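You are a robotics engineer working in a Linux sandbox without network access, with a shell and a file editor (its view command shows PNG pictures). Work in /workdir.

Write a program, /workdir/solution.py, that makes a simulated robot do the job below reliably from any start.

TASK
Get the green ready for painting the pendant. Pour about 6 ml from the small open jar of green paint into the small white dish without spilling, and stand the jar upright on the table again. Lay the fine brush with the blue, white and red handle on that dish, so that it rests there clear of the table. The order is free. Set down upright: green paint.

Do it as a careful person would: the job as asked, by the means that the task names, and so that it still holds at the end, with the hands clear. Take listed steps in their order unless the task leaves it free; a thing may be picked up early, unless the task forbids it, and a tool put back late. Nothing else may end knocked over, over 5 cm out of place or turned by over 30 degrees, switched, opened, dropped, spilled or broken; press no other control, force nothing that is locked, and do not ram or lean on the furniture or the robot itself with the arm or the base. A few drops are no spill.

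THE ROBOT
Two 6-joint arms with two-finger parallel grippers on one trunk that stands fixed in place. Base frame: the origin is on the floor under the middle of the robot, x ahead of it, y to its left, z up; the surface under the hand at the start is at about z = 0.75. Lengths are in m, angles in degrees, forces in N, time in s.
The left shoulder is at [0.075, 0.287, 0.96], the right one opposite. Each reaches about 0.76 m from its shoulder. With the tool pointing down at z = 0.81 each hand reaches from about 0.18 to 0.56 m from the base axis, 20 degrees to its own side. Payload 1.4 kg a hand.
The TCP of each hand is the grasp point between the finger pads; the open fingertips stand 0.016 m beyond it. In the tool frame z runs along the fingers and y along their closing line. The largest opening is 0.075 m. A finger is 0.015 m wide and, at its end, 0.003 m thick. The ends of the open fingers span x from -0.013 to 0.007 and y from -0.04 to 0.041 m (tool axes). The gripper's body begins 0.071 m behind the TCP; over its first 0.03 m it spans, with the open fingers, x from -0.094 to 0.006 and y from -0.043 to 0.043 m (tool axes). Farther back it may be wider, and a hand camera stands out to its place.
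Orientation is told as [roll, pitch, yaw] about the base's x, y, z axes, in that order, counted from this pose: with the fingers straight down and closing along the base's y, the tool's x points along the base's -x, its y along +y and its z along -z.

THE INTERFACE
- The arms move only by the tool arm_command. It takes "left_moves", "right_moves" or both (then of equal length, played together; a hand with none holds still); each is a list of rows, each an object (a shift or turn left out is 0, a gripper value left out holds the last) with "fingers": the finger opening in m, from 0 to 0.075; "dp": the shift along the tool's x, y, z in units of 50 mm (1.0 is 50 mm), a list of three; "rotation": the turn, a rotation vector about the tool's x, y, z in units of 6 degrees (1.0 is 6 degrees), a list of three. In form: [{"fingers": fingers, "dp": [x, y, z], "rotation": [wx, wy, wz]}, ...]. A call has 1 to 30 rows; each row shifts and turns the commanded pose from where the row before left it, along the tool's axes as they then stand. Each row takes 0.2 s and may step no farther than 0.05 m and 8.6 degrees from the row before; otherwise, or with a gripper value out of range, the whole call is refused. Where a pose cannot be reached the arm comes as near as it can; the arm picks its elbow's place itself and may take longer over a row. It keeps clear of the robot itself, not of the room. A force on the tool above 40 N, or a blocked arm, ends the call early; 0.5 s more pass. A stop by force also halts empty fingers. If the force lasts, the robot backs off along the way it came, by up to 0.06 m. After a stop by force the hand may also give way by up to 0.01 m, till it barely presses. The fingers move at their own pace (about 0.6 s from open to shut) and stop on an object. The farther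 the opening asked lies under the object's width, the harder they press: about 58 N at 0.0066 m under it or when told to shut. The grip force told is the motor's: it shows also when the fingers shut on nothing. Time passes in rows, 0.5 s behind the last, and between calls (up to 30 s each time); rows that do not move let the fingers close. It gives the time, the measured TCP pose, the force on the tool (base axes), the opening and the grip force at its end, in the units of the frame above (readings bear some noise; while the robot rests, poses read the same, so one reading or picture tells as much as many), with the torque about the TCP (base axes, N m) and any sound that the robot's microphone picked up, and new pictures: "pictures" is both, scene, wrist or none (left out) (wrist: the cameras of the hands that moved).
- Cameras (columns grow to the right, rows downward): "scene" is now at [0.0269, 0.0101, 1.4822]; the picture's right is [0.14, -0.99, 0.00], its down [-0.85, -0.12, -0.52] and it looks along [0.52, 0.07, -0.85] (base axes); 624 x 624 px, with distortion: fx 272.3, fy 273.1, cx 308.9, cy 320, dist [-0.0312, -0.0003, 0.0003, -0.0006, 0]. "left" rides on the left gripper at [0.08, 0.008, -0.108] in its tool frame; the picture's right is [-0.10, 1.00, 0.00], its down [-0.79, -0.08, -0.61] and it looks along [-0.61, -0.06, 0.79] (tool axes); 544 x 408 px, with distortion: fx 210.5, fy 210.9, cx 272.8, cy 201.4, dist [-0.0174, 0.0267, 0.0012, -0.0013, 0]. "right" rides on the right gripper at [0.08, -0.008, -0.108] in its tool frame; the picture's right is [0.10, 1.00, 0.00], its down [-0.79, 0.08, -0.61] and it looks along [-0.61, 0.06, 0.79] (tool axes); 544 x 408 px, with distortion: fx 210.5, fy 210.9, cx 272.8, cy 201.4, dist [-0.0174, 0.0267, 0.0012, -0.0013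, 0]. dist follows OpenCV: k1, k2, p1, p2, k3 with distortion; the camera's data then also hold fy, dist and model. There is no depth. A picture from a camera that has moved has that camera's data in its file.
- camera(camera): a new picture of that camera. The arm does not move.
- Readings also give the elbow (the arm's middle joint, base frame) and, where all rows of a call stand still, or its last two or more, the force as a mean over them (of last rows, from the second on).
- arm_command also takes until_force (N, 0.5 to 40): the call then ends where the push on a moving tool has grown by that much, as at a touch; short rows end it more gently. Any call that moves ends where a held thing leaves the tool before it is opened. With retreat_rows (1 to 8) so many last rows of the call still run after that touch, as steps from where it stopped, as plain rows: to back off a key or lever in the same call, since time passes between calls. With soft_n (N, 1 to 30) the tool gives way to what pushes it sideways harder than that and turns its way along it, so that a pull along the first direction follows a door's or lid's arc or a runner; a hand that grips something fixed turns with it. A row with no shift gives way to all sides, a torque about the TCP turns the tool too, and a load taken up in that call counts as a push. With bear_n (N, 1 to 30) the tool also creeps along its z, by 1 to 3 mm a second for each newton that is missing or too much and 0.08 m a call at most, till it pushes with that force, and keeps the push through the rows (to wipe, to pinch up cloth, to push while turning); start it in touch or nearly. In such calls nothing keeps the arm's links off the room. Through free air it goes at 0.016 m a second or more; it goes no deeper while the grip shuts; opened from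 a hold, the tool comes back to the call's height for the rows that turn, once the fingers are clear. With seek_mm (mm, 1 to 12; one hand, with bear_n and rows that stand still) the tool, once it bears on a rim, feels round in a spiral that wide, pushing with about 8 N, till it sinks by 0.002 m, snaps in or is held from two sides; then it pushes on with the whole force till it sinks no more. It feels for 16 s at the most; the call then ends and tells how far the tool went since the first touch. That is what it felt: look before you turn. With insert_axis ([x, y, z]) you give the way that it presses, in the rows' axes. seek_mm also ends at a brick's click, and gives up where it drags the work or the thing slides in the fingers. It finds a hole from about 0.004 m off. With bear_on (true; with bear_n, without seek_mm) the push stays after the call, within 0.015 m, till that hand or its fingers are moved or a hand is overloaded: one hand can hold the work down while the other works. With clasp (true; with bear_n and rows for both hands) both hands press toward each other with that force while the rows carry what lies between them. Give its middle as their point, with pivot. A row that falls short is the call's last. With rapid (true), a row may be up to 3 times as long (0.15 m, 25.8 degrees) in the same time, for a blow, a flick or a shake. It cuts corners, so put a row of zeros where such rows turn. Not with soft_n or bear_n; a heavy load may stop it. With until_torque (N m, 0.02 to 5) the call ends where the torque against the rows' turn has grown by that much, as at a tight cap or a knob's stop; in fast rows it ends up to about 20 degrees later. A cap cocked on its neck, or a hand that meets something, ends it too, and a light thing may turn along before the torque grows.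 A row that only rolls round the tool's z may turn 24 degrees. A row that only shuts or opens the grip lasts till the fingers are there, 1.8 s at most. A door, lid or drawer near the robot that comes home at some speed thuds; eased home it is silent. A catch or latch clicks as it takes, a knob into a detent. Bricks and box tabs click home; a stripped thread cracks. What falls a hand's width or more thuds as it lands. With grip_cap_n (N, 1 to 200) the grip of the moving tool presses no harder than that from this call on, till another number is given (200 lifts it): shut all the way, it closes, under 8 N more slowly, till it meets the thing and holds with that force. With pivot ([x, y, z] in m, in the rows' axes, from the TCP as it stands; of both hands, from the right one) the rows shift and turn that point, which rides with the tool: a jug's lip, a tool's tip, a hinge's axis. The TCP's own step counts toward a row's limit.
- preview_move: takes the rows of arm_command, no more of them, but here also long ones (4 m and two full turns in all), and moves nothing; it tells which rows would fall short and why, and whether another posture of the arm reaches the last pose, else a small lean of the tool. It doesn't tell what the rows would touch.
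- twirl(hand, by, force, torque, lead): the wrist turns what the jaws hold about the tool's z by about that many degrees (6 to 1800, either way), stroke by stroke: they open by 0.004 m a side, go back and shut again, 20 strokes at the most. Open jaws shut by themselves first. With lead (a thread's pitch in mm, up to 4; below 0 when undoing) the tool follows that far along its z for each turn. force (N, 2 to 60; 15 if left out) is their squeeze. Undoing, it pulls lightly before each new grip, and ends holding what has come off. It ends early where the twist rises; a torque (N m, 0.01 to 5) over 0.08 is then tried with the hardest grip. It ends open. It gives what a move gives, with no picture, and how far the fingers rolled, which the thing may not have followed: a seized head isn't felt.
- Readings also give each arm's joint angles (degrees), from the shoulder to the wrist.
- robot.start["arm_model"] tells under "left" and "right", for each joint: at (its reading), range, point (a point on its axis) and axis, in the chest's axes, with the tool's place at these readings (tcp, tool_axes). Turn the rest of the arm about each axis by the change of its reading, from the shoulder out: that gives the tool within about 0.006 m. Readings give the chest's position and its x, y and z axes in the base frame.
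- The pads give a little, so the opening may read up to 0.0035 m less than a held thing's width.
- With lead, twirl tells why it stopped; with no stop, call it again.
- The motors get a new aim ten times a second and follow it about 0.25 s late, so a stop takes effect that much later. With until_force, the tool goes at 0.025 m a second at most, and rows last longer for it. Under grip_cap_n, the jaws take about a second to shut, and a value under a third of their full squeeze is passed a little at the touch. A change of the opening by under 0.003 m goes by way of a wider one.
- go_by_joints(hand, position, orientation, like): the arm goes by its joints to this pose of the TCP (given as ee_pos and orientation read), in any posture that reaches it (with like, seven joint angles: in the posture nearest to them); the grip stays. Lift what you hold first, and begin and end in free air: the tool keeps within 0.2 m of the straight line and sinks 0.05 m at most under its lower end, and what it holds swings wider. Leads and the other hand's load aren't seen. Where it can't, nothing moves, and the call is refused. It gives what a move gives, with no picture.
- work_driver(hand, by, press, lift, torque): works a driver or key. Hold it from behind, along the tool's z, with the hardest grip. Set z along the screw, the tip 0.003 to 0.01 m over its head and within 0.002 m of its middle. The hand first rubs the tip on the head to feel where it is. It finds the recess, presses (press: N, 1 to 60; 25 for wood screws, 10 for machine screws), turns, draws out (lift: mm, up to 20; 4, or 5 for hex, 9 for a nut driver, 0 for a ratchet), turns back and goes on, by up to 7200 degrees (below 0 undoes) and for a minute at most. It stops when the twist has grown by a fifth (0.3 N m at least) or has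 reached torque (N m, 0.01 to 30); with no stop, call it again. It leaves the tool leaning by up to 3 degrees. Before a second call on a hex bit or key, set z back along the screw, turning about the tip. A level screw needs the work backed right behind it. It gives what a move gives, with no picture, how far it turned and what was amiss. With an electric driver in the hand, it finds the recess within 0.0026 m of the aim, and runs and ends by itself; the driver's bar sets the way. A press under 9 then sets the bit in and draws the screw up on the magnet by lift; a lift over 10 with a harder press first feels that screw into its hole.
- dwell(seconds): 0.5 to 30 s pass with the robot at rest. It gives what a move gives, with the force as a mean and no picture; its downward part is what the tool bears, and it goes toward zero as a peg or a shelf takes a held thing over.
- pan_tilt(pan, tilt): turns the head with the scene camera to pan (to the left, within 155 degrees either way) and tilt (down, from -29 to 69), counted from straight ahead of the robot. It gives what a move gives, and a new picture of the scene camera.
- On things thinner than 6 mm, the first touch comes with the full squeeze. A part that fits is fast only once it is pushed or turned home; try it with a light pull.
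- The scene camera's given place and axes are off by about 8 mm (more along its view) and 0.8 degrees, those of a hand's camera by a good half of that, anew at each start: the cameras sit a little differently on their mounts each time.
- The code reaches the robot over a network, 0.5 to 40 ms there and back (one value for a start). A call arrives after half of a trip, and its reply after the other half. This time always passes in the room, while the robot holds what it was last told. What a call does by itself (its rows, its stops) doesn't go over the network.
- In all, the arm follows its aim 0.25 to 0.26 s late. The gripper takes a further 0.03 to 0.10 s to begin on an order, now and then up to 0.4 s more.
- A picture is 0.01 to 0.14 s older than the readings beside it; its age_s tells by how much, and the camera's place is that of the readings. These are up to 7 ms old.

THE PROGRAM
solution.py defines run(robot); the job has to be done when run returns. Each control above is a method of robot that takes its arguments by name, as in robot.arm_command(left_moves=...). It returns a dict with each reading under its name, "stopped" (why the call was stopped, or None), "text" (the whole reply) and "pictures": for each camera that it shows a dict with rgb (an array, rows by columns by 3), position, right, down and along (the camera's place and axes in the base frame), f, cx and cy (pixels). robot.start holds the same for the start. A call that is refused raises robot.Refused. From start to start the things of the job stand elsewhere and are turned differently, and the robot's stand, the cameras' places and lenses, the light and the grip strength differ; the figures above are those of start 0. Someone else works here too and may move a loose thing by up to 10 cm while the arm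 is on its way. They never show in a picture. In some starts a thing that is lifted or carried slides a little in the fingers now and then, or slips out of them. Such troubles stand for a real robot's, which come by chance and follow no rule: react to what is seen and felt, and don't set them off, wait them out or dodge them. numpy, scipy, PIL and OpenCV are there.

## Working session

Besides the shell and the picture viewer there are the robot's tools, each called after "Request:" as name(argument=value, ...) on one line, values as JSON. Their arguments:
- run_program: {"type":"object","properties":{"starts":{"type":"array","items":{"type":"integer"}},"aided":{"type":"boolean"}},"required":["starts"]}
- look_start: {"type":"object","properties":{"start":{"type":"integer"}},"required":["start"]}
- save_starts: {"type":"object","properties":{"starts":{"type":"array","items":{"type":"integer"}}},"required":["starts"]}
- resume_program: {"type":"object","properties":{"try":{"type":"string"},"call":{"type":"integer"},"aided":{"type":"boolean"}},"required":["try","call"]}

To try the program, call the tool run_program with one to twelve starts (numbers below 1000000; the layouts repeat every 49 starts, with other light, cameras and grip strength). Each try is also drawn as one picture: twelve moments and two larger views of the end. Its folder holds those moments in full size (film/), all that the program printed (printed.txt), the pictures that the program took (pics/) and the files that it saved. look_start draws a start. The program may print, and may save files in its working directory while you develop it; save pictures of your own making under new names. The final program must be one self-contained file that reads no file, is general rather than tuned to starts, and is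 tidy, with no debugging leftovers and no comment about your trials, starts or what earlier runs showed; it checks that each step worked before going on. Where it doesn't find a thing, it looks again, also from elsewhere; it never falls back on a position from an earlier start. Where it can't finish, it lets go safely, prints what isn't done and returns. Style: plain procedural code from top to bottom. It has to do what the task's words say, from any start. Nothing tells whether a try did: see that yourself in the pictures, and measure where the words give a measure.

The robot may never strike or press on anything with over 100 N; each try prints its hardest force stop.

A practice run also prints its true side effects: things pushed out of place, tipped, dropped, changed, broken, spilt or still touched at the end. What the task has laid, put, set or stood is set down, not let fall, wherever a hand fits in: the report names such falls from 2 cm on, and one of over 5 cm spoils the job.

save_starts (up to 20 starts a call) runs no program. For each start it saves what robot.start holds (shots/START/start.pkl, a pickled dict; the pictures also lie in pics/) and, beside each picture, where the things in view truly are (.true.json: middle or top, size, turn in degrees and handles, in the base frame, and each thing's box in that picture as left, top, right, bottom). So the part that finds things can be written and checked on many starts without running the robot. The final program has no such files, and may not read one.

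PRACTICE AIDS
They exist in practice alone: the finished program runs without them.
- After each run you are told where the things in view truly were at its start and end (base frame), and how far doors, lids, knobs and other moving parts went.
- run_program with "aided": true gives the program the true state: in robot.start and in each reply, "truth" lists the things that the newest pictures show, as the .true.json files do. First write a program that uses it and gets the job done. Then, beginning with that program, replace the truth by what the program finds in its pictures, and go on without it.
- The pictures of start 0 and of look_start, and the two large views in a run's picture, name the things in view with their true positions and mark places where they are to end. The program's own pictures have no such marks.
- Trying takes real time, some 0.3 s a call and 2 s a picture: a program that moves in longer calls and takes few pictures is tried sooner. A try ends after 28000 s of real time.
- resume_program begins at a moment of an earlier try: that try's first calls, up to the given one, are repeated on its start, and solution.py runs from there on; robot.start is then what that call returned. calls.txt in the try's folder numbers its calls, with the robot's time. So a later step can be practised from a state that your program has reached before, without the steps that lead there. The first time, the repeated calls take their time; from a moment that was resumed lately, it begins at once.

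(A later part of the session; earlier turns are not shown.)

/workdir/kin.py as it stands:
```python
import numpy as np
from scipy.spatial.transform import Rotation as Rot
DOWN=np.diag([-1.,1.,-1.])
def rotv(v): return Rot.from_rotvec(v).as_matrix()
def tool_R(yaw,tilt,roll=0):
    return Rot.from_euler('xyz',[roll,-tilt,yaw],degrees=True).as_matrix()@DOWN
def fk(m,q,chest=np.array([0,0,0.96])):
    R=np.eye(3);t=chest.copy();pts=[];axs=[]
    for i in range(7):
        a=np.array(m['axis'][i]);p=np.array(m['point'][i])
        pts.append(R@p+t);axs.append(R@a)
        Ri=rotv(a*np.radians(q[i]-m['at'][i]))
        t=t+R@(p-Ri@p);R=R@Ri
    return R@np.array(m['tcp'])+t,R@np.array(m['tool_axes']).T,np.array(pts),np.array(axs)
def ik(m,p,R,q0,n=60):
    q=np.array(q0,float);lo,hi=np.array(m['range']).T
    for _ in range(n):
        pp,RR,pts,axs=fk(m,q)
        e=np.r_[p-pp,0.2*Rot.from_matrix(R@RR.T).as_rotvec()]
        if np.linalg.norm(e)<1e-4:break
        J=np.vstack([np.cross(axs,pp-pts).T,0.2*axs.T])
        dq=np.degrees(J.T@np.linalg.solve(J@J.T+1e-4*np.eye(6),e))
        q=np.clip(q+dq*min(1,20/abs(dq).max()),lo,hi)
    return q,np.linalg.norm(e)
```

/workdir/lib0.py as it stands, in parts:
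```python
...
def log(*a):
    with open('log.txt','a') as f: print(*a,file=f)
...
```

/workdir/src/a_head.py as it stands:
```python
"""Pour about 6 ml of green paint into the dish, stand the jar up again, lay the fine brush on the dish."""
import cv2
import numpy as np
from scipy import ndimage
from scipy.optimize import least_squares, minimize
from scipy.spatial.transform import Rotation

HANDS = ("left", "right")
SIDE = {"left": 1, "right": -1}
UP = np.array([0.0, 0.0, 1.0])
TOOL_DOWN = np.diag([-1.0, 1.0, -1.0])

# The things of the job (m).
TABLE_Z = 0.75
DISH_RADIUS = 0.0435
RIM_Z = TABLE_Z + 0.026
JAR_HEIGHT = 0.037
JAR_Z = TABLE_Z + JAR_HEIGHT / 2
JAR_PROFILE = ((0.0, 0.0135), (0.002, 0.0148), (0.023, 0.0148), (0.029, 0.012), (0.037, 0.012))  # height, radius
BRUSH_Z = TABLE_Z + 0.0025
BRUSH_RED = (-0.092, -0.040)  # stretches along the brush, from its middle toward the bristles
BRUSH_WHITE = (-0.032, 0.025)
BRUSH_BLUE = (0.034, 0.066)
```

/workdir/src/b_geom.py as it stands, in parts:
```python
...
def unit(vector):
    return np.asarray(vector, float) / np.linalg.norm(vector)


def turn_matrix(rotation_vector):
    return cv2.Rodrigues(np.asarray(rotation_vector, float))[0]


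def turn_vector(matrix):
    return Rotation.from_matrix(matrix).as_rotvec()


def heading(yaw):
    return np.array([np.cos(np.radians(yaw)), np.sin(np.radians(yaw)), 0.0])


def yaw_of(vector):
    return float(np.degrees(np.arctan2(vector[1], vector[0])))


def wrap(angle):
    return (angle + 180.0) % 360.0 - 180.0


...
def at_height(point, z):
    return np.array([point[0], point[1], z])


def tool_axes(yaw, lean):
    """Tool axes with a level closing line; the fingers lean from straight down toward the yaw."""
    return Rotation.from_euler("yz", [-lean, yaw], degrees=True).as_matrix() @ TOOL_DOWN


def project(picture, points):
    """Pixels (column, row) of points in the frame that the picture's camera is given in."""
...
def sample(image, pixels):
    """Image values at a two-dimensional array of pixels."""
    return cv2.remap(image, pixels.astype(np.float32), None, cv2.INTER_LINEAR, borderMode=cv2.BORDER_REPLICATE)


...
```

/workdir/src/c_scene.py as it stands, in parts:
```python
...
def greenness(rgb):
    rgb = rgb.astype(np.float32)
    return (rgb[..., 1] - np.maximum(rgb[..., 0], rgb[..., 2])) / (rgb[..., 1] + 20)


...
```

View /workdir/pics/m.png

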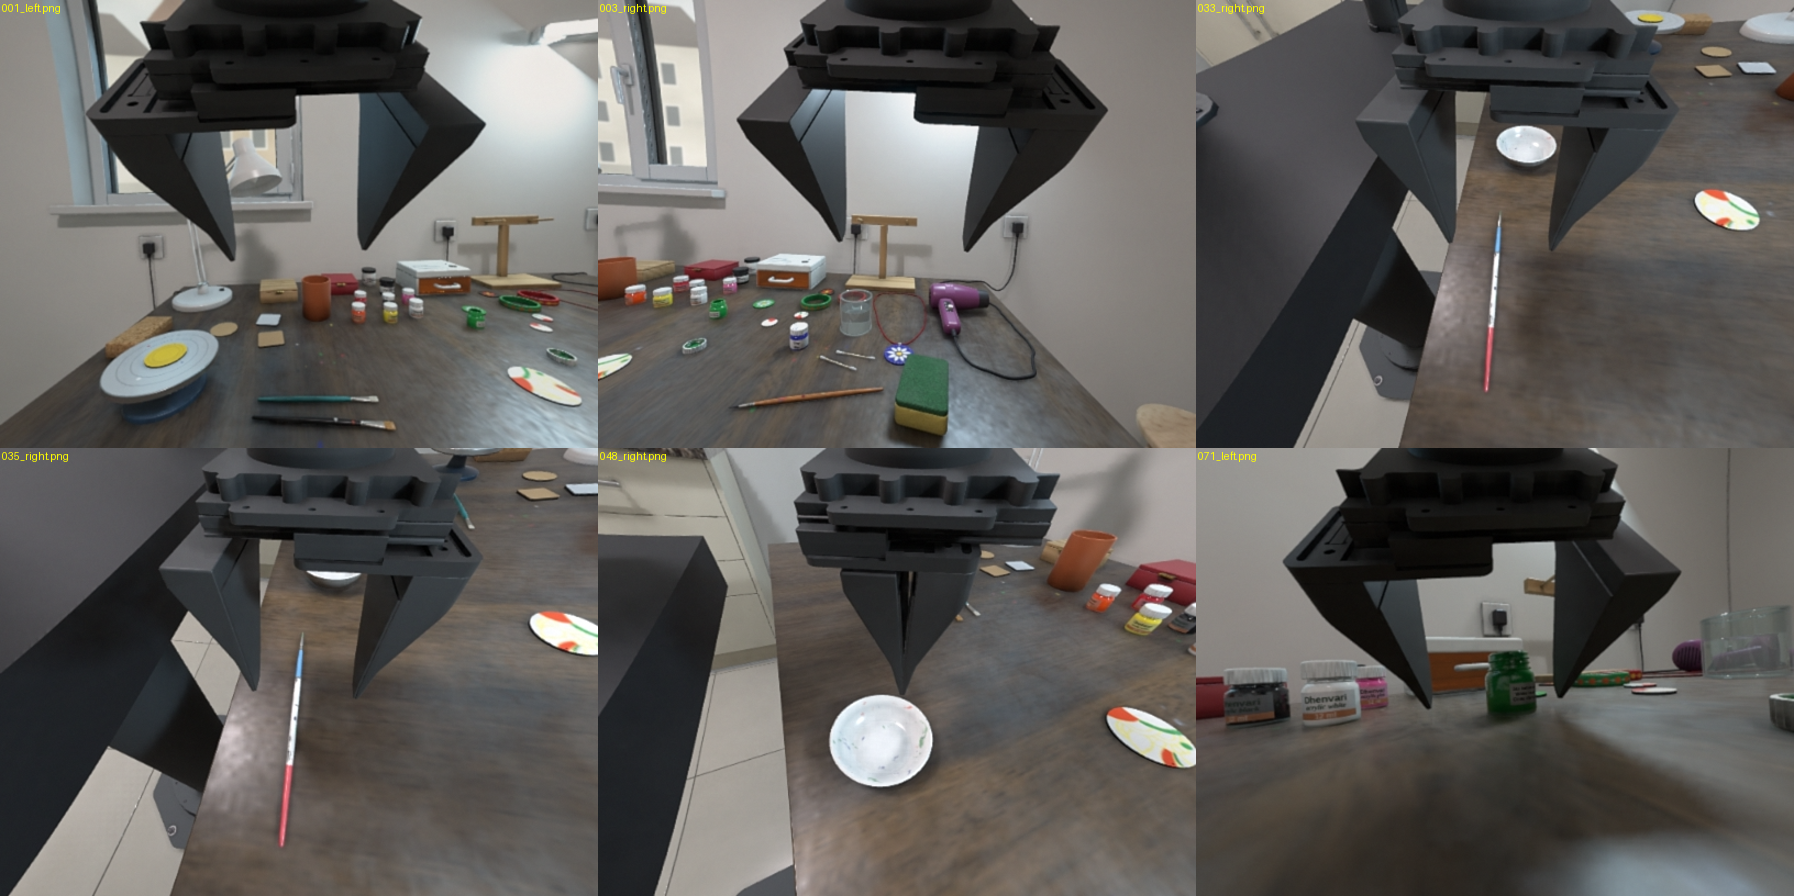

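```bash
cd /workdir; cat > dev.py <<'E'
import json,pickle,sys,time,glob
DEBUG={}
for _f in sorted(glob.glob('/workdir/src/[a-y]_*.py')): exec(compile(open(_f).read(),_f,'exec'))
np.set_printoptions(precision=1,suppress=True,linewidth=170)
def L(f): return pickle.load(open(glob.glob(f)[0],'rb'))
def rpose(r,h):
    return np.array(r[h+'_ee_pos']),Rotation.from_euler('xyz',r[h+'_orientation'],degrees=True).as_matrix()@TOOL_DOWN
def intool(r,h):
    p,R=rpose(r,h);P=dict(r['pictures'][h]);P['position']=R.T@(P['position']-p)
    for k in ['right','down','along']:P[k]=R.T@P[k]
    return P
def rays(P,uv):
    x=cv2.undistortPoints(np.array(uv,float).reshape(-1,1,2),np.array([[P['f'],0,P['cx']],[0,P['fy'],P['cy']],[0,0,1]]),P['dist'])[:,0]
    return np.c_[x,np.ones(len(x))]@np.array([P['right'],P['down'],P['along']])
def tile(ims,cols,name='/workdir/pics/m.png'):
    h=max(i.shape[0] for i in ims);w=max(i.shape[1] for i in ims)
    W=np.zeros((h*((len(ims)+cols-1)//cols),w*cols,3),np.uint8)
    for i,im in enumerate(ims):W[(i//cols)*h:(i//cols)*h+im.shape[0],(i%cols)*w:(i%cols)*w+im.shape[1]]=im
    cv2.imwrite(name,W[...,::-1])
E
cat > t5.py <<'E'
from dev import *
ims=[]
for h in HANDS:
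  for w in [75,30]:
    r=L(f'runs/012_start8/r*_{h}{w}.pkl');P=intool(r,h);print(h,w,r[h+'_width'],P['position']*1000)
    im=cv2.resize(P['rgb'][160:270,190:355],None,fx=5,fy=5,interpolation=cv2.INTER_CUBIC)
    im=(255*(im/255.)**0.6).astype(np.uint8)
    for s in (1,-1):
        for x in (-0.013,0,0.007):
            q=(project(P,np.array([[x,s*w/2000,z] for z in (0.016,0,-0.02,-0.04)]))-[190,160]+.5)*5-.5
            for a in q: cv2.circle(im,tuple(np.int32(a)),2,(255,0,0) if x<0 else (0,255,0) if x==0 else (0,255,255),-1)
    ims.append(im)
tile(ims,2)
E
python3 t5.py
```

```text
left 75 0.0751 [  80.5    7.7 -108.1]
left 30 0.0295 [  80.1    7.5 -108.2]
right 75 0.0748 [  80.1   -7.6 -107.2]
right 30 0.0304 [  80.    -7.4 -107.3]
```

View /workdir/pics/m.png

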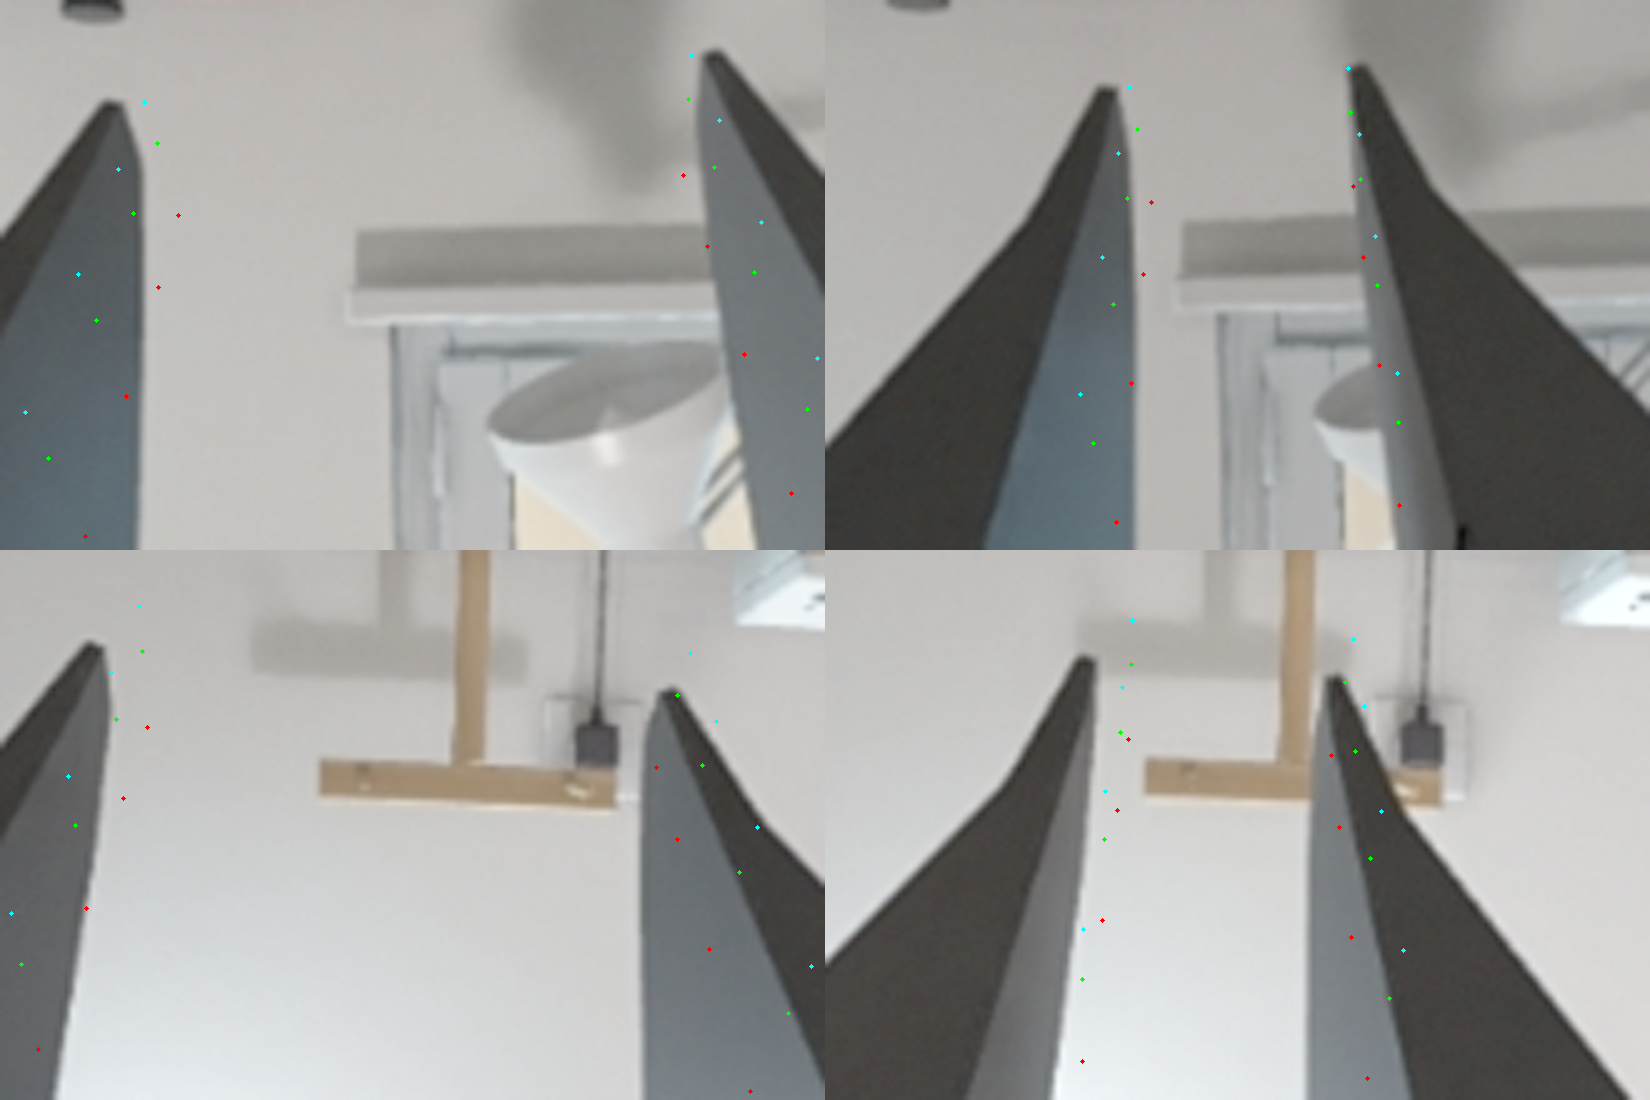

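```bash
cd /workdir; cat > src/d_fit.py <<'E'

# ---------------------------------------------------------------- measuring with a hand's camera

def along_outline(corners, count):
    """Evenly spaced pixels on a polyline, and the normals on its left."""
    sides = np.diff(corners, axis=0)
    lengths = np.maximum(np.linalg.norm(sides, axis=1), 1e-9)
    ends = np.cumsum(lengths)
    at = (np.arange(count) + 0.5) / count * ends[-1]
    side = np.searchsorted(ends, at)
    way = sides[side] / lengths[side, None]
    return corners[side + 1] - way * (ends[side] - at)[:, None], way[:, ::-1] * [1, -1]


def edge_steps(image, pixels, normals, reach):
    """How much higher the image is just inside an outline than just outside it."""
    inside, outside = sample(image, np.array([pixels - reach * normals, pixels + reach * normals]))
    return inside - outside


def fit(score, guess, spread, reaches):
    """The parameters near a guess that make score(parameters, reach) greatest, from coarse to fine."""
    for reach in reaches:
        simplex = guess + np.vstack([np.zeros(len(guess)), np.diag(spread) * reach])
        result = minimize(lambda values: -score(values, reach), guess, method="Nelder-Mead",
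                          options={"initial_simplex": simplex, "xatol": 5e-5, "fatol": 1e-3})
        guess = result.x
    return guess, -result.fun


def across_view(picture, half, step):
    """Shifts on a grid at right angles to the camera's view."""
    steps = np.arange(-half, half + step / 2, step)
    return [a * picture["right"] + b * picture["down"] for a in steps for b in steps]


def fit_fingers(picture, opening):
    """How far the camera sits from its told place, from the fingers' outline; all in tool axes."""
    dark = -np.log(cv2.GaussianBlur(picture["rgb"].astype(np.float32).mean(-1), (0, 0), 0.7) + 15)

    def score(shift, reach):
        steps = []
        for side in (1, -1):
            corners = (np.array(FINGER_OUTLINE) + [0, opening / 2, 0]) * [1, side, 1]
            pixels, normals = along_outline(project(picture, corners - shift), 90)
            steps.append(edge_steps(dark, pixels, side * normals, reach))
        return np.tanh(np.array(steps) / 0.8).mean()

    guess = max(across_view(picture, 0.012, 0.002), key=lambda shift: score(shift, 3))
    return fit(score, guess, np.full(3, 0.001), (3, 1.5, 0.8))


def jar_outline(picture, middle, axis):
    first = unit(np.cross(axis, picture["right"]))
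    angles = np.linspace(0, 2 * np.pi, 32, endpoint=False)[:, None]
    ring = np.cos(angles) * first + np.sin(angles) * np.cross(axis, first)
    points = np.concatenate([middle + ring * radius + axis * (z - JAR_HEIGHT / 2) for z, radius in JAR_PROFILE])
    hull = cv2.convexHull(project(picture, points).astype(np.float32))[:, 0]
    return np.vstack([hull, hull[:1]])


def fit_jar(picture, guess, axis=UP, search=0.03):
    """Middle of the jar from its outline, and how well that fits (0 to 1)."""
    smooth = cv2.GaussianBlur(picture["rgb"].astype(np.float32), (0, 0), 0.7)
    image = np.dstack([np.log(smooth + 10), greenness(smooth)])
    sight = unit(guess - picture["position"])
    frame = np.array([picture["right"], np.cross(sight, picture["right"]), sight])

    def score(shift, reach):
        steps = edge_steps(image, *along_outline(jar_outline(picture, guess + shift @ frame, axis), 120), reach)
        return np.mean(0.6 * np.tanh(steps[:, 3] / 0.2) + 0.4 * np.tanh(np.linalg.norm(steps[:, :3], axis=1) / 0.8))

    best = max(across_view(picture, search, 0.003), key=lambda shift: score(frame @ shift, 4))
    shift, quality = fit(score, frame @ best, np.array([0.0007, 0.0007, 0.003]), (4, 2, 1))
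    return guess + shift @ frame, score(shift, 2.5)


def rim_outline(picture, middle, slope):
    angles = np.linspace(0, -2 * np.pi, 73)
    ring = np.stack([np.cos(angles), np.sin(angles)], -1) * DISH_RADIUS
    return project(picture, middle + np.column_stack([ring, ring @ slope]))


def fit_dish(picture, guess):
    """Middle of the dish's rim from its outline, and how well that fits (0 to 1)."""
    pale = np.log(cv2.GaussianBlur(picture["rgb"].astype(np.float32).min(-1), (0, 0), 0.7) + 60)

    def score(values, reach):
        outline = rim_outline(picture, guess + values[:3], values[3:])
        return np.tanh(edge_steps(pale, *along_outline(outline, 144), reach) / 0.5).mean() - values[3:] @ values[3:]

    values, quality = fit(score, np.zeros(5), np.array([0.001, 0.001, 0.002, 0.01, 0.01]), (5, 2.5, 1, 1))
    DEBUG["slope"] = values[3:]
    return guess + values[:3], score(values, 2.5)

E
cat >> src/a_head.py <<'E'
# The edge of a finger as its camera sees it: tool x, distance from the pad, tool z.
FINGER_OUTLINE = ((-0.025, 0, -0.02), (-0.003, 0, 0.016), (0.0065, 0, 0.016), (0.0065, 0.0028, 0.016),
                  (0.0065, 0.0045, -0.012), (0.0065, 0.016, -0.04))
E
cat > t5.py <<'E'
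from dev import *
import dev
data=[(h,L(f'runs/012_start8/r*_{h}{w}.pkl'),w/1000,i) for i,h in enumerate(HANDS) for w in [75,30]]+[('left',L('runs/004_start11/r05_f.pkl'),0.075,2)]
PP=[(intool(r,h),w,i) for h,r,w,i in data]
DK=[-np.log(cv2.GaussianBlur(P["rgb"].astype(np.float32).mean(-1), (0, 0), 0.7) + 15) for P,w,i in PP]
def model(v): return np.array([(v[0],v[6],-0.02),(v[1],v[6],0.016),(0.0065,v[6],0.016),(0.0065,v[2],0.016),(0.0065,v[3],v[4]),(0.0065,v[5],-0.04)])
v=np.array([-0.025,-0.003,0.0028,0.0045,-0.012,0.016,0])
for it in range(4):
    dev.FINGER_OUTLINE=model(v)
    F=[fit_fingers(P,w) for P,w,i in PP];print([(s*1000,round(q,2)) for s,q in F])
    if it==0: sh=np.array([F[0][0],F[2][0],F[4][0]])
    def score(x,reach):
        t=0
        for (P,w,i),dark in zip(PP,DK):
            for side in (1,-1):
                px,n=along_outline(project(P,(model(x)+[0,w/2,0])*[1,side,1]-x[7+3*i:10+3*i]),90)
                t+=np.tanh(edge_steps(dark,px,side*n,reach)/0.8).mean()
        return t
    for reach in ([4,2,1] if it==0 else [1.5,.8]):
        x=minimize(lambda x:-score(x/1000,reach),np.r_[v,sh.ravel()]*1000,method='BFGS',options={'eps':0.05,'finite_diff_rel_step':None}).x/1000
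        x=minimize(lambda x:-score(x/1000,reach),x*1000,method='Nelder-Mead',options={'initial_simplex':x*1000+np.vstack([np.zeros(16),np.eye(16)*.7]),'adaptive':True,'maxfev':2500}).x/1000
        v=x[:7];sh=x[7:].reshape(3,3)
    print(v*1000,sh.ravel()*1000,score(x,0.8)/10)
for h in HANDS:
    o=[]
    for f in glob.glob('shots/*/start.pkl'):
        r=L(f);s,q=fit_fingers(intool(r,h),0.075);o.append(np.r_[s*1000,q*100])
    o=np.array(o);o=o[o[:,3]>np.median(o[:,3])];print(h,np.median(o,0),o.mean(0),o.std(0))
E
python3 t5.py | sed 's/np.float..//g;s/array//g'
```

```text
[(([-5.5,  0.7,  0.5]), (0.48)), (([-6.7,  0.5,  3.4]), (0.49)), (([ 2.7,  4. , -2.4]), (0.55)), (([-1.1,  4.1,  3.7]), (0.56)), (([ 1.3,  0.7, -7.9]), (0.4))]
[-32.1  -7.5   2.9   7.8 -11.4  19.7   0.8] [-3.7  0.9  5.3  4.3  3.9  2.3  3.1  0.9 -3.8] 0.6006229
[(([-4. ,  0.9,  5.2]), (0.62)), (([-2.5,  1. ,  3.7]), (0.57)), (([4.4, 3.9, 2.2]), (0.7)), (([3.3, 3.9, 4.3]), (0.67)), (([ 3.1,  0.9, -3.8]), (0.49))]
[-32.3  -7.7   2.8   7.6 -11.2  19.6   0.8] [-4.   0.9  5.6  4.1  3.9  2.6  2.9  0.9 -3.6] 0.60227466
[(([-4.2,  0.9,  5.4]), (0.62)), (([-3. ,  1. ,  4.3]), (0.57)), (([4.1, 3.9, 2.4]), (0.7)), (([2.9, 3.9, 4.7]), (0.67)), (([ 2.9,  0.8, -3.6]), (0.49))]
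[-32.3  -7.5   2.7   7.5 -11.   19.6   0.7] [-4.1  0.9  5.8  3.9  3.9  2.7  2.8  0.8 -3.4] 0.6026329
[(([-4.3,  0.9,  5.7]), (0.62)), (([-3.4,  0.9,  5.1]), (0.57)), (([4.1, 3.9, 2.5]), (0.7)), (([2.7, 4. , 5.1]), (0.67)), (([ 2.8,  0.8, -3.5]), (0.49))]
[-32.2  -7.6   2.8   7.5 -11.   19.6   0.7] [-4.1  0.9  5.9  3.8  3.9  2.9  2.8  0.8 -3.3] 0.60253805
left [-0.2  0.4  0.1 47.2] [ 0.   0.5 -0.5 48. ] [2.5 2.9 3.9 2.5]
right [ 0.6  0.5 -0.5 55.4] [ 0.3  0.6 -1.3 55.7] [3.2 3.2 4.6 2.6]
```

```bash
cd /workdir; python3 - <<'E'
s=open('src/a_head.py').read()
s=s[:s.index('FINGER_OUTLINE')]+'''FINGER_OUTLINE = ((-0.032, 0.0007, -0.02), (-0.0075, 0.0007, 0.016), (0.0065, 0.0007, 0.016),
                  (0.0065, 0.0028, 0.016), (0.0065, 0.0075, -0.011), (0.0065, 0.0196, -0.04))
'''
open('src/a_head.py','w').write(s)
E
cat > t6.py <<'E'
from dev import *
ims=[]
for s in [60,109,158,207,256,305]:
    r=L(f'runs/011_start{s}/r*_far.pkl');sh,q=fit_fingers(intool(r,'left'),0.075);o=''
    for n in ['far','pre','at','lift']:
        r=L(f'runs/011_start{s}/r*_{n}.pkl');p,R=rpose(r,'left');P=dict(r['pictures']['left']);P['position']=P['position']+R@sh
        J=np.array(r['truth'][0]['centre']);t0=time.process_time();c,q=fit_jar(P,J+[0.01,0.008,0.004])
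        e=c-J;o+=f" {n} {np.array([e@heading(-45),e@heading(45),e[2]])*1000} {q:.2f}"
        u=np.int32(project(P,c))-40
        im=cv2.resize(P['rgb'][u[1]:u[1]+80,u[0]:u[0]+80],None,fx=3.5,fy=3.5,interpolation=cv2.INTER_CUBIC);im=(255*(im/255.)**0.6).astype(np.uint8)
        cv2.polylines(im,[np.int32(((jar_outline(P,c,UP)-u+.5)*3.5-.5)*16)],True,(255,0,0),1,cv2.LINE_AA,4);ims.append(im[::-1,::-1])
    print(s,sh*1000,o)
print(time.process_time()-t0)
tile([ims[j*4+i] for i in range(4) for j in range(6)],6)
E
python3 t6.py
```

```text
60 [ 1.5 -0.7  7.9]  far [  9.7 -10.3   3.7] 0.85 pre [ 7.3 -8.1  6.6] 0.84 at [ 3.2 -7.7  6.1] 0.81 lift [ 4.3 -4.7  6.9] 0.77
109 [4.5 3.5 1.3]  far [ 11.4 -10.6   0.5] 0.84 pre [ 7.1 -7.5  3.6] 0.83 at [ 5.7 -6.6  4.4] 0.81 lift [ 5.7 -5.2  5.4] 0.77
158 [ 3.8 -1.   6.2]  far [  8.8 -12.3   0.8] 0.82 pre [ 5.6 -7.2  3.8] 0.82 at [ 3.8 -5.7  4.9] 0.78 lift [ 6.8 -3.3  5.7] 0.75
207 [ 6.8  0.4 -3.6]  far [12.3 -7.7  1. ] 0.83 pre [ 6.5 -4.9  4.7] 0.85 at [ 5.1 -4.8  5.2] 0.83 lift [ 5.9 -4.1  5.8] 0.77
256 [ 4.3 -3.  -6.6]  far [ 7.1 -9.   4.5] 0.84 pre [ 4.1 -7.4  5.8] 0.86 at [ 3.8 -7.4  5.8] 0.85 lift [ 3.5 -5.3  6.7] 0.81
305 [7.2 0.1 2.8]  far [ 10.3 -11.2   3. ] 0.84 pre [ 6.5 -8.6  5.2] 0.82 at [ 4.2 -7.3  5.7] 0.80 lift [ 3.9 -5.6  6.4] 0.75
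0.11844804500000006
```

View /workdir/pics/m.png

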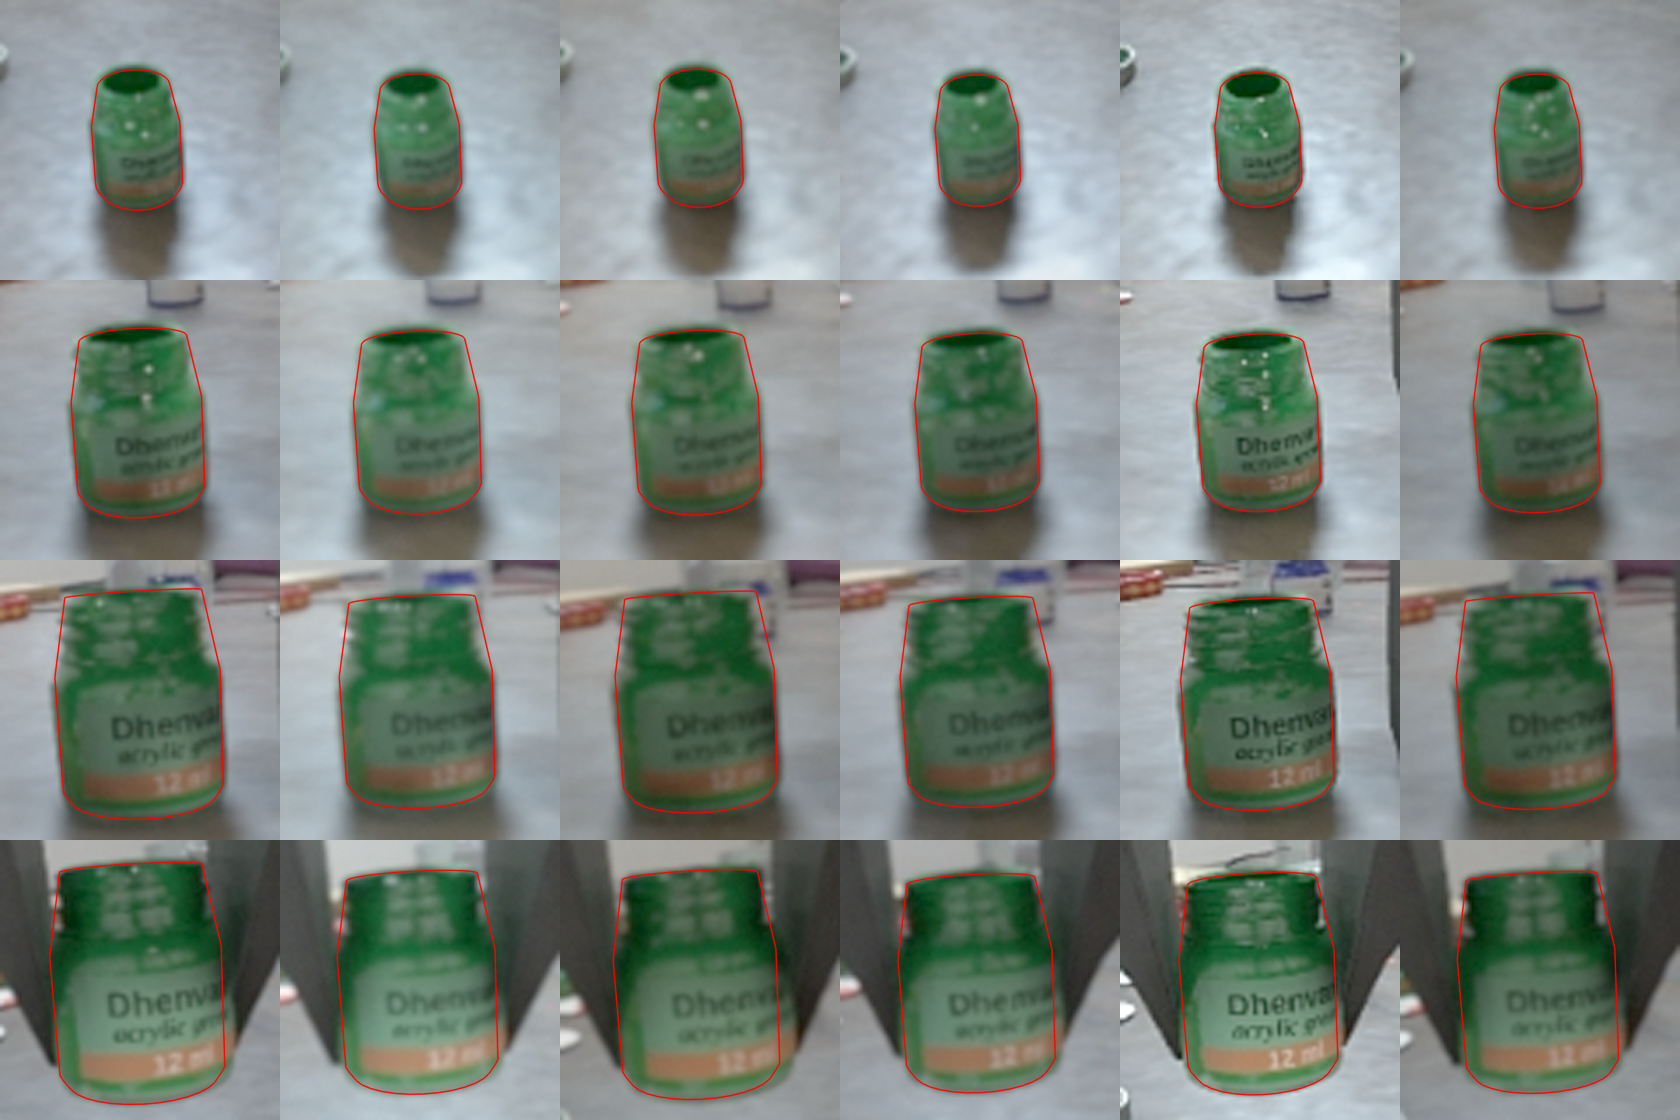

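```bash
cd /workdir
python3 - <<'E'
from kin import *
import pickle
np.set_printoptions(precision=4,suppress=True)
d=pickle.load(open('shots/305/start.pkl','rb'));m=d['arm_model']['left']
for q in [[-0.8,60.9,0,103.2,83.4,33.4,16.3],[-0.8,63,0,99.7,89.4,32.5,10.9],[14,70.3,0,70.6,83.1,29.9,41.5],[-19,69,0,64,44,25,92]]:
    p,R,pts,ax=fk(m,q);print(p,pts[4],pts[5],ax[5])
E
cat > src/e_move.py <<'E'

# ---------------------------------------------------------------- moving
# A pose is (position, yaw, lean), as tool_axes takes them.

class Setback(Exception):
    """A step did not work; the scene has to be looked at afresh."""


def tool_pose(job, hand):
    """Measured position and axes of a tool."""
    turn = Rotation.from_euler("xyz", job.reading[hand + "_orientation"], degrees=True)
    return np.array(job.reading[hand + "_ee_pos"]), turn.as_matrix() @ TOOL_DOWN


def commanded(job, hand):
    position, axes = job.command[hand]
    yaw = yaw_of(axes[:, 1]) - 90
    return position.copy(), yaw, np.degrees(np.arctan2(axes[:, 2] @ heading(yaw), -axes[2, 2]))


def shoulder(job, hand):
    return np.array(job.robot.start["arm_model"][hand]["point"][0]) + job.robot.start["chest position"]


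def outward(job, hand, point):
    """Yaw from a shoulder toward a point."""
    return yaw_of(point - shoulder(job, hand))


def arm_chain(job, hand, joints):
    """Tool position, tool axes, and each joint's point and axis at the given joint angles."""
    model = job.robot.start["arm_model"][hand]
    turn, offset = np.array(job.robot.start["chest axes"]).T, np.array(job.robot.start["chest position"])
    points, axes = [], []
    for angle, rest, point, axis in zip(joints, model["at"], np.array(model["point"]), np.array(model["axis"])):
        points.append(turn @ point + offset)
        axes.append(turn @ axis)
        turn = turn @ turn_matrix(axis * np.radians(angle - rest))
        offset = points[-1] - turn @ point
    return turn @ model["tcp"] + offset, turn @ np.array(model["tool_axes"]).T, np.array(points), np.array(axes)


def posture(job, hand, pose, spare=0.008):
    """Joint angles that reach a pose with some length to spare, or None."""
    position, yaw, lean = pose
    out = outward(job, hand, position)
    goal, goal_axes = position + spare * heading(out), tool_axes(yaw, lean)
    ranges = np.array(job.robot.start["arm_model"][hand]["range"])
    joints = np.array([-SIDE[hand] * out, 45, 0, 85, 40, 90, SIDE[hand] * np.clip(wrap(yaw - out), -90, 90)])
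    for _ in range(25):
        tcp, axes, points, joint_axes = arm_chain(job, hand, joints)
        error = np.concatenate([goal - tcp, 0.2 * cv2.Rodrigues(goal_axes @ axes.T)[0][:, 0]])
        if np.linalg.norm(error) < 5e-4:
            return joints
        jacobian = np.vstack([np.cross(joint_axes, tcp - points).T, 0.2 * joint_axes.T])
        change = np.degrees(jacobian.T @ np.linalg.solve(jacobian @ jacobian.T + 5e-5 * np.eye(6), error))
        joints = np.clip(joints + change * min(1, 25 / np.abs(change).max()), ranges[:, 0] + 3, ranges[:, 1] - 3)
    return None


def swing(job, hand, start, end):
    """Poses from one pose to another that go round the shoulder, so that they stay within reach."""
    centre = shoulder(job, hand)
    ends = []
    for position, yaw, lean in (start, end):
        out = outward(job, hand, position)
        ends.append([out, gap(position, centre), position[2], wrap(yaw - out), lean])
    count = int(np.max(np.abs(np.subtract(*ends)) / [12, 0.1, 0.1, 24, 24])) + 1
    return [(at_height(centre + heading(out) * radius, z), out + twist, lean)
            for out, radius, z, twist, lean in np.linspace(*ends, count + 1)[1:]]


def rows_through(job, hand, poses, stride, turn):
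    """Rows that lead the commanded pose through poses, by at most a stride (m) and a turn (degrees) each."""
    position, axes = job.command[hand]
    rows = []
    for goal, yaw, lean in poses:
        goal_axes = tool_axes(yaw, lean)
        rotation = turn_vector(axes.T @ goal_axes)
        count = int(max(np.linalg.norm(goal - position) / stride, np.degrees(np.linalg.norm(rotation)) / turn)) + 1
        for index in range(count):
            shift = (axes @ turn_matrix(rotation * index / count)).T @ (goal - position) / count
            rows.append({"dp": (shift / 0.05).tolist(), "rotation": (np.degrees(rotation) / count / 6).tolist()})
        position, axes = goal, goal_axes
    return rows


def move(job, hand, poses, stride=0.02, turn=5.0):
    """Lead a tool through poses; tell whether it got there."""
    rows = rows_through(job, hand, poses, stride, turn)
    arrived = True
    for first in range(0, len(rows), 30):
        job.reading = job.robot.arm_command(**{hand + "_moves": rows[first:first + 30]})
        if job.reading["stopped"] or "out of reach" in job.reading["text"]:
            arrived = False
            break
    position, yaw, lean = poses[-1]
    job.command[hand] = (np.array(position), tool_axes(yaw, lean)) if arrived else tool_pose(job, hand)
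    return arrived


def shift_by(job, hand, shift, stride=0.008):
    position, yaw, lean = commanded(job, hand)
    return move(job, hand, [(position + shift, yaw, lean)], stride)


def swing_to(job, hand, pose, stride=0.03, turn=6.0):
    for _ in range(2):
        if move(job, hand, swing(job, hand, commanded(job, hand), pose), stride, turn):
            return
    raise Setback(f"the {hand} arm did not get where it was sent")


def set_fingers(job, hand, opening, **options):
    rows = [{"fingers": opening}] * 3
    job.reading = job.robot.arm_command(**{hand + "_moves": rows}, **options)
    return job.reading[hand + "_width"]


def lower_to_touch(job, hand, depth):
    """Lower a tool in small steps till it stops following; tell whether it met something."""
    heights = [tool_pose(job, hand)[0][2]]
    for _ in range(round(depth / TOUCH_STEP)):
        shift_by(job, hand, -TOUCH_STEP * UP)
        heights.append(tool_pose(job, hand)[0][2])
        if len(heights) > 2 and heights[-3] - heights[-1] < 0.7 * TOUCH_STEP and job.reading[hand + "_ft_force"][2] > 5:
            return True
    return False


def hand_picture(job, hand):
    picture = dict(job.robot.camera(camera=hand)["pictures"][hand])
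    picture["position"] = picture["position"] + tool_pose(job, hand)[1] @ job.camera_shift[hand]
    return picture


def park(job, hand):
    """Raise a hand and swing it aside, out of the head camera's view of the work."""
    rest = (np.array([0.34, 0.44 * SIDE[hand], 1.02]), 0.0, 50.0)
    position, yaw, lean = commanded(job, hand)
    if np.linalg.norm(position - rest[0]) < 0.005:
        return
    if position[2] < TRAVEL_Z:
        back = min(0.03, max(gap(position, shoulder(job, hand)) - 0.4, 0))
        move(job, hand, [(at_height(position - back * heading(outward(job, hand, position)), TRAVEL_Z), yaw, lean)])
    swing_to(job, hand, rest)


def calibrate_camera(job, hand):
    """Find where a hand's camera sits on its mount, from the open fingers in its picture."""
    position, axes = tool_pose(job, hand)
    picture = hand_picture(job, hand)
    picture["position"] = picture["position"] - position
    for key in ("position", "right", "down", "along"):
        picture[key] = axes.T @ picture[key]
    shift, quality = fit_fingers(picture, job.reading[hand + "_width"])
    LOG("camera", hand, shift * 1000, quality)
    if quality > 0.3 and np.linalg.norm(shift) < 0.02:
        job.camera_shift[hand] = shift

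E
cat kin.py lib0.py > solution.py; cat >> solution.py <<'E'
def run(robot):
    r=robot.preview_move(left_moves=[{'dp':[0,0,1]},{'dp':[-1,0,1]}]);print(r)
    r=robot.preview_move(left_moves=[{'dp':[0,0,1]},{'dp':[4.5,-1,1]},{'dp':[-14,0,0]}]);print(r)
    r=robot.dwell(seconds=1);print(list(r))
    r=robot.pan_tilt(pan=0,tilt=60);print(list(r))
E
```

```text
[0.2781 0.1574 0.8489] [0.4355 0.3053 0.8692] [0.3823 0.3045 0.8045] [ 0.3828  0.0054 -0.9238]
[0.2855 0.1584 0.8569] [0.4453 0.3054 0.8638] [0.3871 0.3046 0.8036] [ 0.3075  0.0043 -0.9516]
[0.3657 0.0602 0.825 ] [0.5157 0.1864 0.8967] [0.4934 0.192  0.8162] [ 0.6981 -0.174  -0.6946]
[0.5819 0.3007 0.8273] [0.5201 0.4584 0.9314] [0.5609 0.4725 0.8597] [0.9442 0.3252 0.0525]
```

Request:
run_program(starts=[8], aided=true)

```text
start 8: the program ran to its end; ended at 3 s after 4 calls; force stops 0; side effects: none; picture: runs/013_start8/film.png
truly, at the start (base frame, m): green paint jar middle [0.712, 0.004, 0.768], turned 97.0 degrees; mixing dish middle [0.294, 0.132, 0.763], turned -111.0 degrees; work table top [0.765, 0.05, 0.75], turned -90.0 degrees; fine paint brush middle [0.268, -0.078, 0.753], turned 91.0 degrees; sponge middle [0.53, -0.45, 0.766]; flat paint brush middle [0.505, 0.385, 0.754], turned -98.0 degrees; wooden liner brush middle [0.515, -0.295, 0.753], turned 103.0 degrees; resin brush middle [0.538, 0.385, 0.753], turned -94.0 degrees; half-painted pendant middle [0.55, 0.048, 0.751], turned -90.0 degrees; cotton bud middle [0.585, -0.31, 0.752], turned 70.0 degrees; cotton bud middle [0.608, -0.335, 0.752], turned 81.0 degrees; necklace middle [0.622, -0.412, 0.752], turned -90.0 degrees; blue paint jar lid middle [0.625, -0.225, 0.785], turned -80.0 degrees
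truly, at the end (base frame, m): green paint jar middle [0.712, 0.004, 0.768], turned 97.0 degrees; mixing dish middle [0.294, 0.132, 0.763], turned -111.0 degrees; work table top [0.765, 0.05, 0.75], turned -90.0 degrees; fine paint brush middle [0.268, -0.078, 0.753], turned 91.0 degrees; sponge middle [0.53, -0.45, 0.766]; flat paint brush middle [0.505, 0.385, 0.754], turned -98.0 degrees; wooden liner brush middle [0.515, -0.295, 0.753], turned 103.0 degrees; resin brush middle [0.538, 0.385, 0.753], turned -94.0 degrees; half-painted pendant middle [0.55, 0.048, 0.751], turned -90.0 degrees; cotton bud middle [0.585, -0.31, 0.752], turned 70.0 degrees; cotton bud middle [0.608, -0.335, 0.752], turned 81.0 degrees; necklace middle [0.622, -0.412, 0.752], turned -90.0 degrees; blue paint jar lid middle [0.625, -0.225, 0.785], turned -80.0 degrees
132, 0.763], 'size': [0.088, 0.086, 0.026], 'yaw': -111.0, 'tilt': 0, 'foot_top_z': [0.75, 0.776]}, {'name': 'work table', 'top': [0.765, 0.05, 0.75], 'size': [1.44, 0.59], 'yaw': -90.0}, {'name': 'fine paint brush', 'centre': [0.268, -0.078, 0.753], 'size': [0.19, 0.005, 0.005], 'yaw': 91.0, 'tilt': 0, 'foot_top_z': [0.75, 0.755]}, {'name': 'sponge', 'centre': [0.53, -0.45, 0.766], 'corners': [[0.579, -0.428, 0.753], [0.491, -0.413, 0.753], [0.481, -0.472, 0.767], [0.569, -0.487, 0.779]], 'top_z': 0.782}, {'name': 'flat paint brush', 'centre': [0.505, 0.385, 0.754], 'size': [0.18, 0.009, 0.007], 'yaw': -98.0, 'tilt': 0, 'foot_top_z': [0.75, 0.757]}, {'name': 'wooden liner brush', 'centre': [0.515, -0.295, 0.753], 'size': [0.2, 0.006, 0.006], 'yaw': 103.0, 'tilt': 0, 'foot_top_z': [0.75, 0.756]}, {'name': 'resin brush', 'centre': [0.538, 0.385, 0.753], 'size': [0.17, 0.008, 0.007], 'yaw': -94.0, 'tilt': 0, 'foot_top_z': [0.75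, 0.757]}, {'name': 'half-painted pendant', 'centre': [0.55, 0.048, 0.751], 'size': [0.066, 0.066, 0.003], 'yaw': -90.0, 'tilt': 0, 'foot_top_z': [0.75, 0.753]}, {'name': 'cotton bud', 'centre': [0.585, -0.31, 0.752], 'size': [0.074, 0.005, 0.005], 'yaw': 70.0, 'tilt': 0, 'foot_top_z': [0.75, 0.755]}, {'name': 'cotton bud', 'centre': [0.608, -0.335, 0.752], 'size': [0.074, 0.005, 0.005], 'yaw': 81.0, 'tilt': 0, 'foot_top_z': [0.75, 0.755]}, {'name': 'necklace', 'centre': [0.622, -0.412, 0.752], 'size': [0.054, 0.059, 0.005], 'yaw': -90.0, 'tilt': 0, 'foot_top_z': [0.75, 0.755]}, {'name': 'blue paint jar lid', 'centre': [0.625, -0.225, 0.785], 'size': [0.03, 0.03, 0.01], 'yaw': -80.0, 'tilt': 0, 'foot_top_z': [0.78, 0.79]}], 'pictures': {}}
['stopped', 'text', 'clock', 'left_ee_pos', 'left_orientation', 'left_ft_force', 'left_mean force', 'left_ft_torque', 'left_width', 'left_grasp_force', 'left_joint angles', 'left_elbow', 'right_ee_pos', 'right_orientation', 'right_ft_force', 'right_mean force', 'right_ft_torque', 'right_width', 'right_grasp_force', 'right_joint angles', 'right_elbow', 'chest position', 'chest axes', 'head pan, tilt', 'truth', 'pictures']
['stopped', 'text', 'clock', 'left_ee_pos', 'left_orientation', 'left_ft_force', 'left_ft_torque', 'left_width', 'left_grasp_force', 'left_joint angles', 'left_elbow', 'right_ee_pos', 'right_orientation', 'right_ft_force', 'right_ft_torque', 'right_width', 'right_grasp_force', 'right_joint angles', 'right_elbow', 'chest position', 'chest axes', 'head pan, tilt', 'truth', 'pictures']
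```

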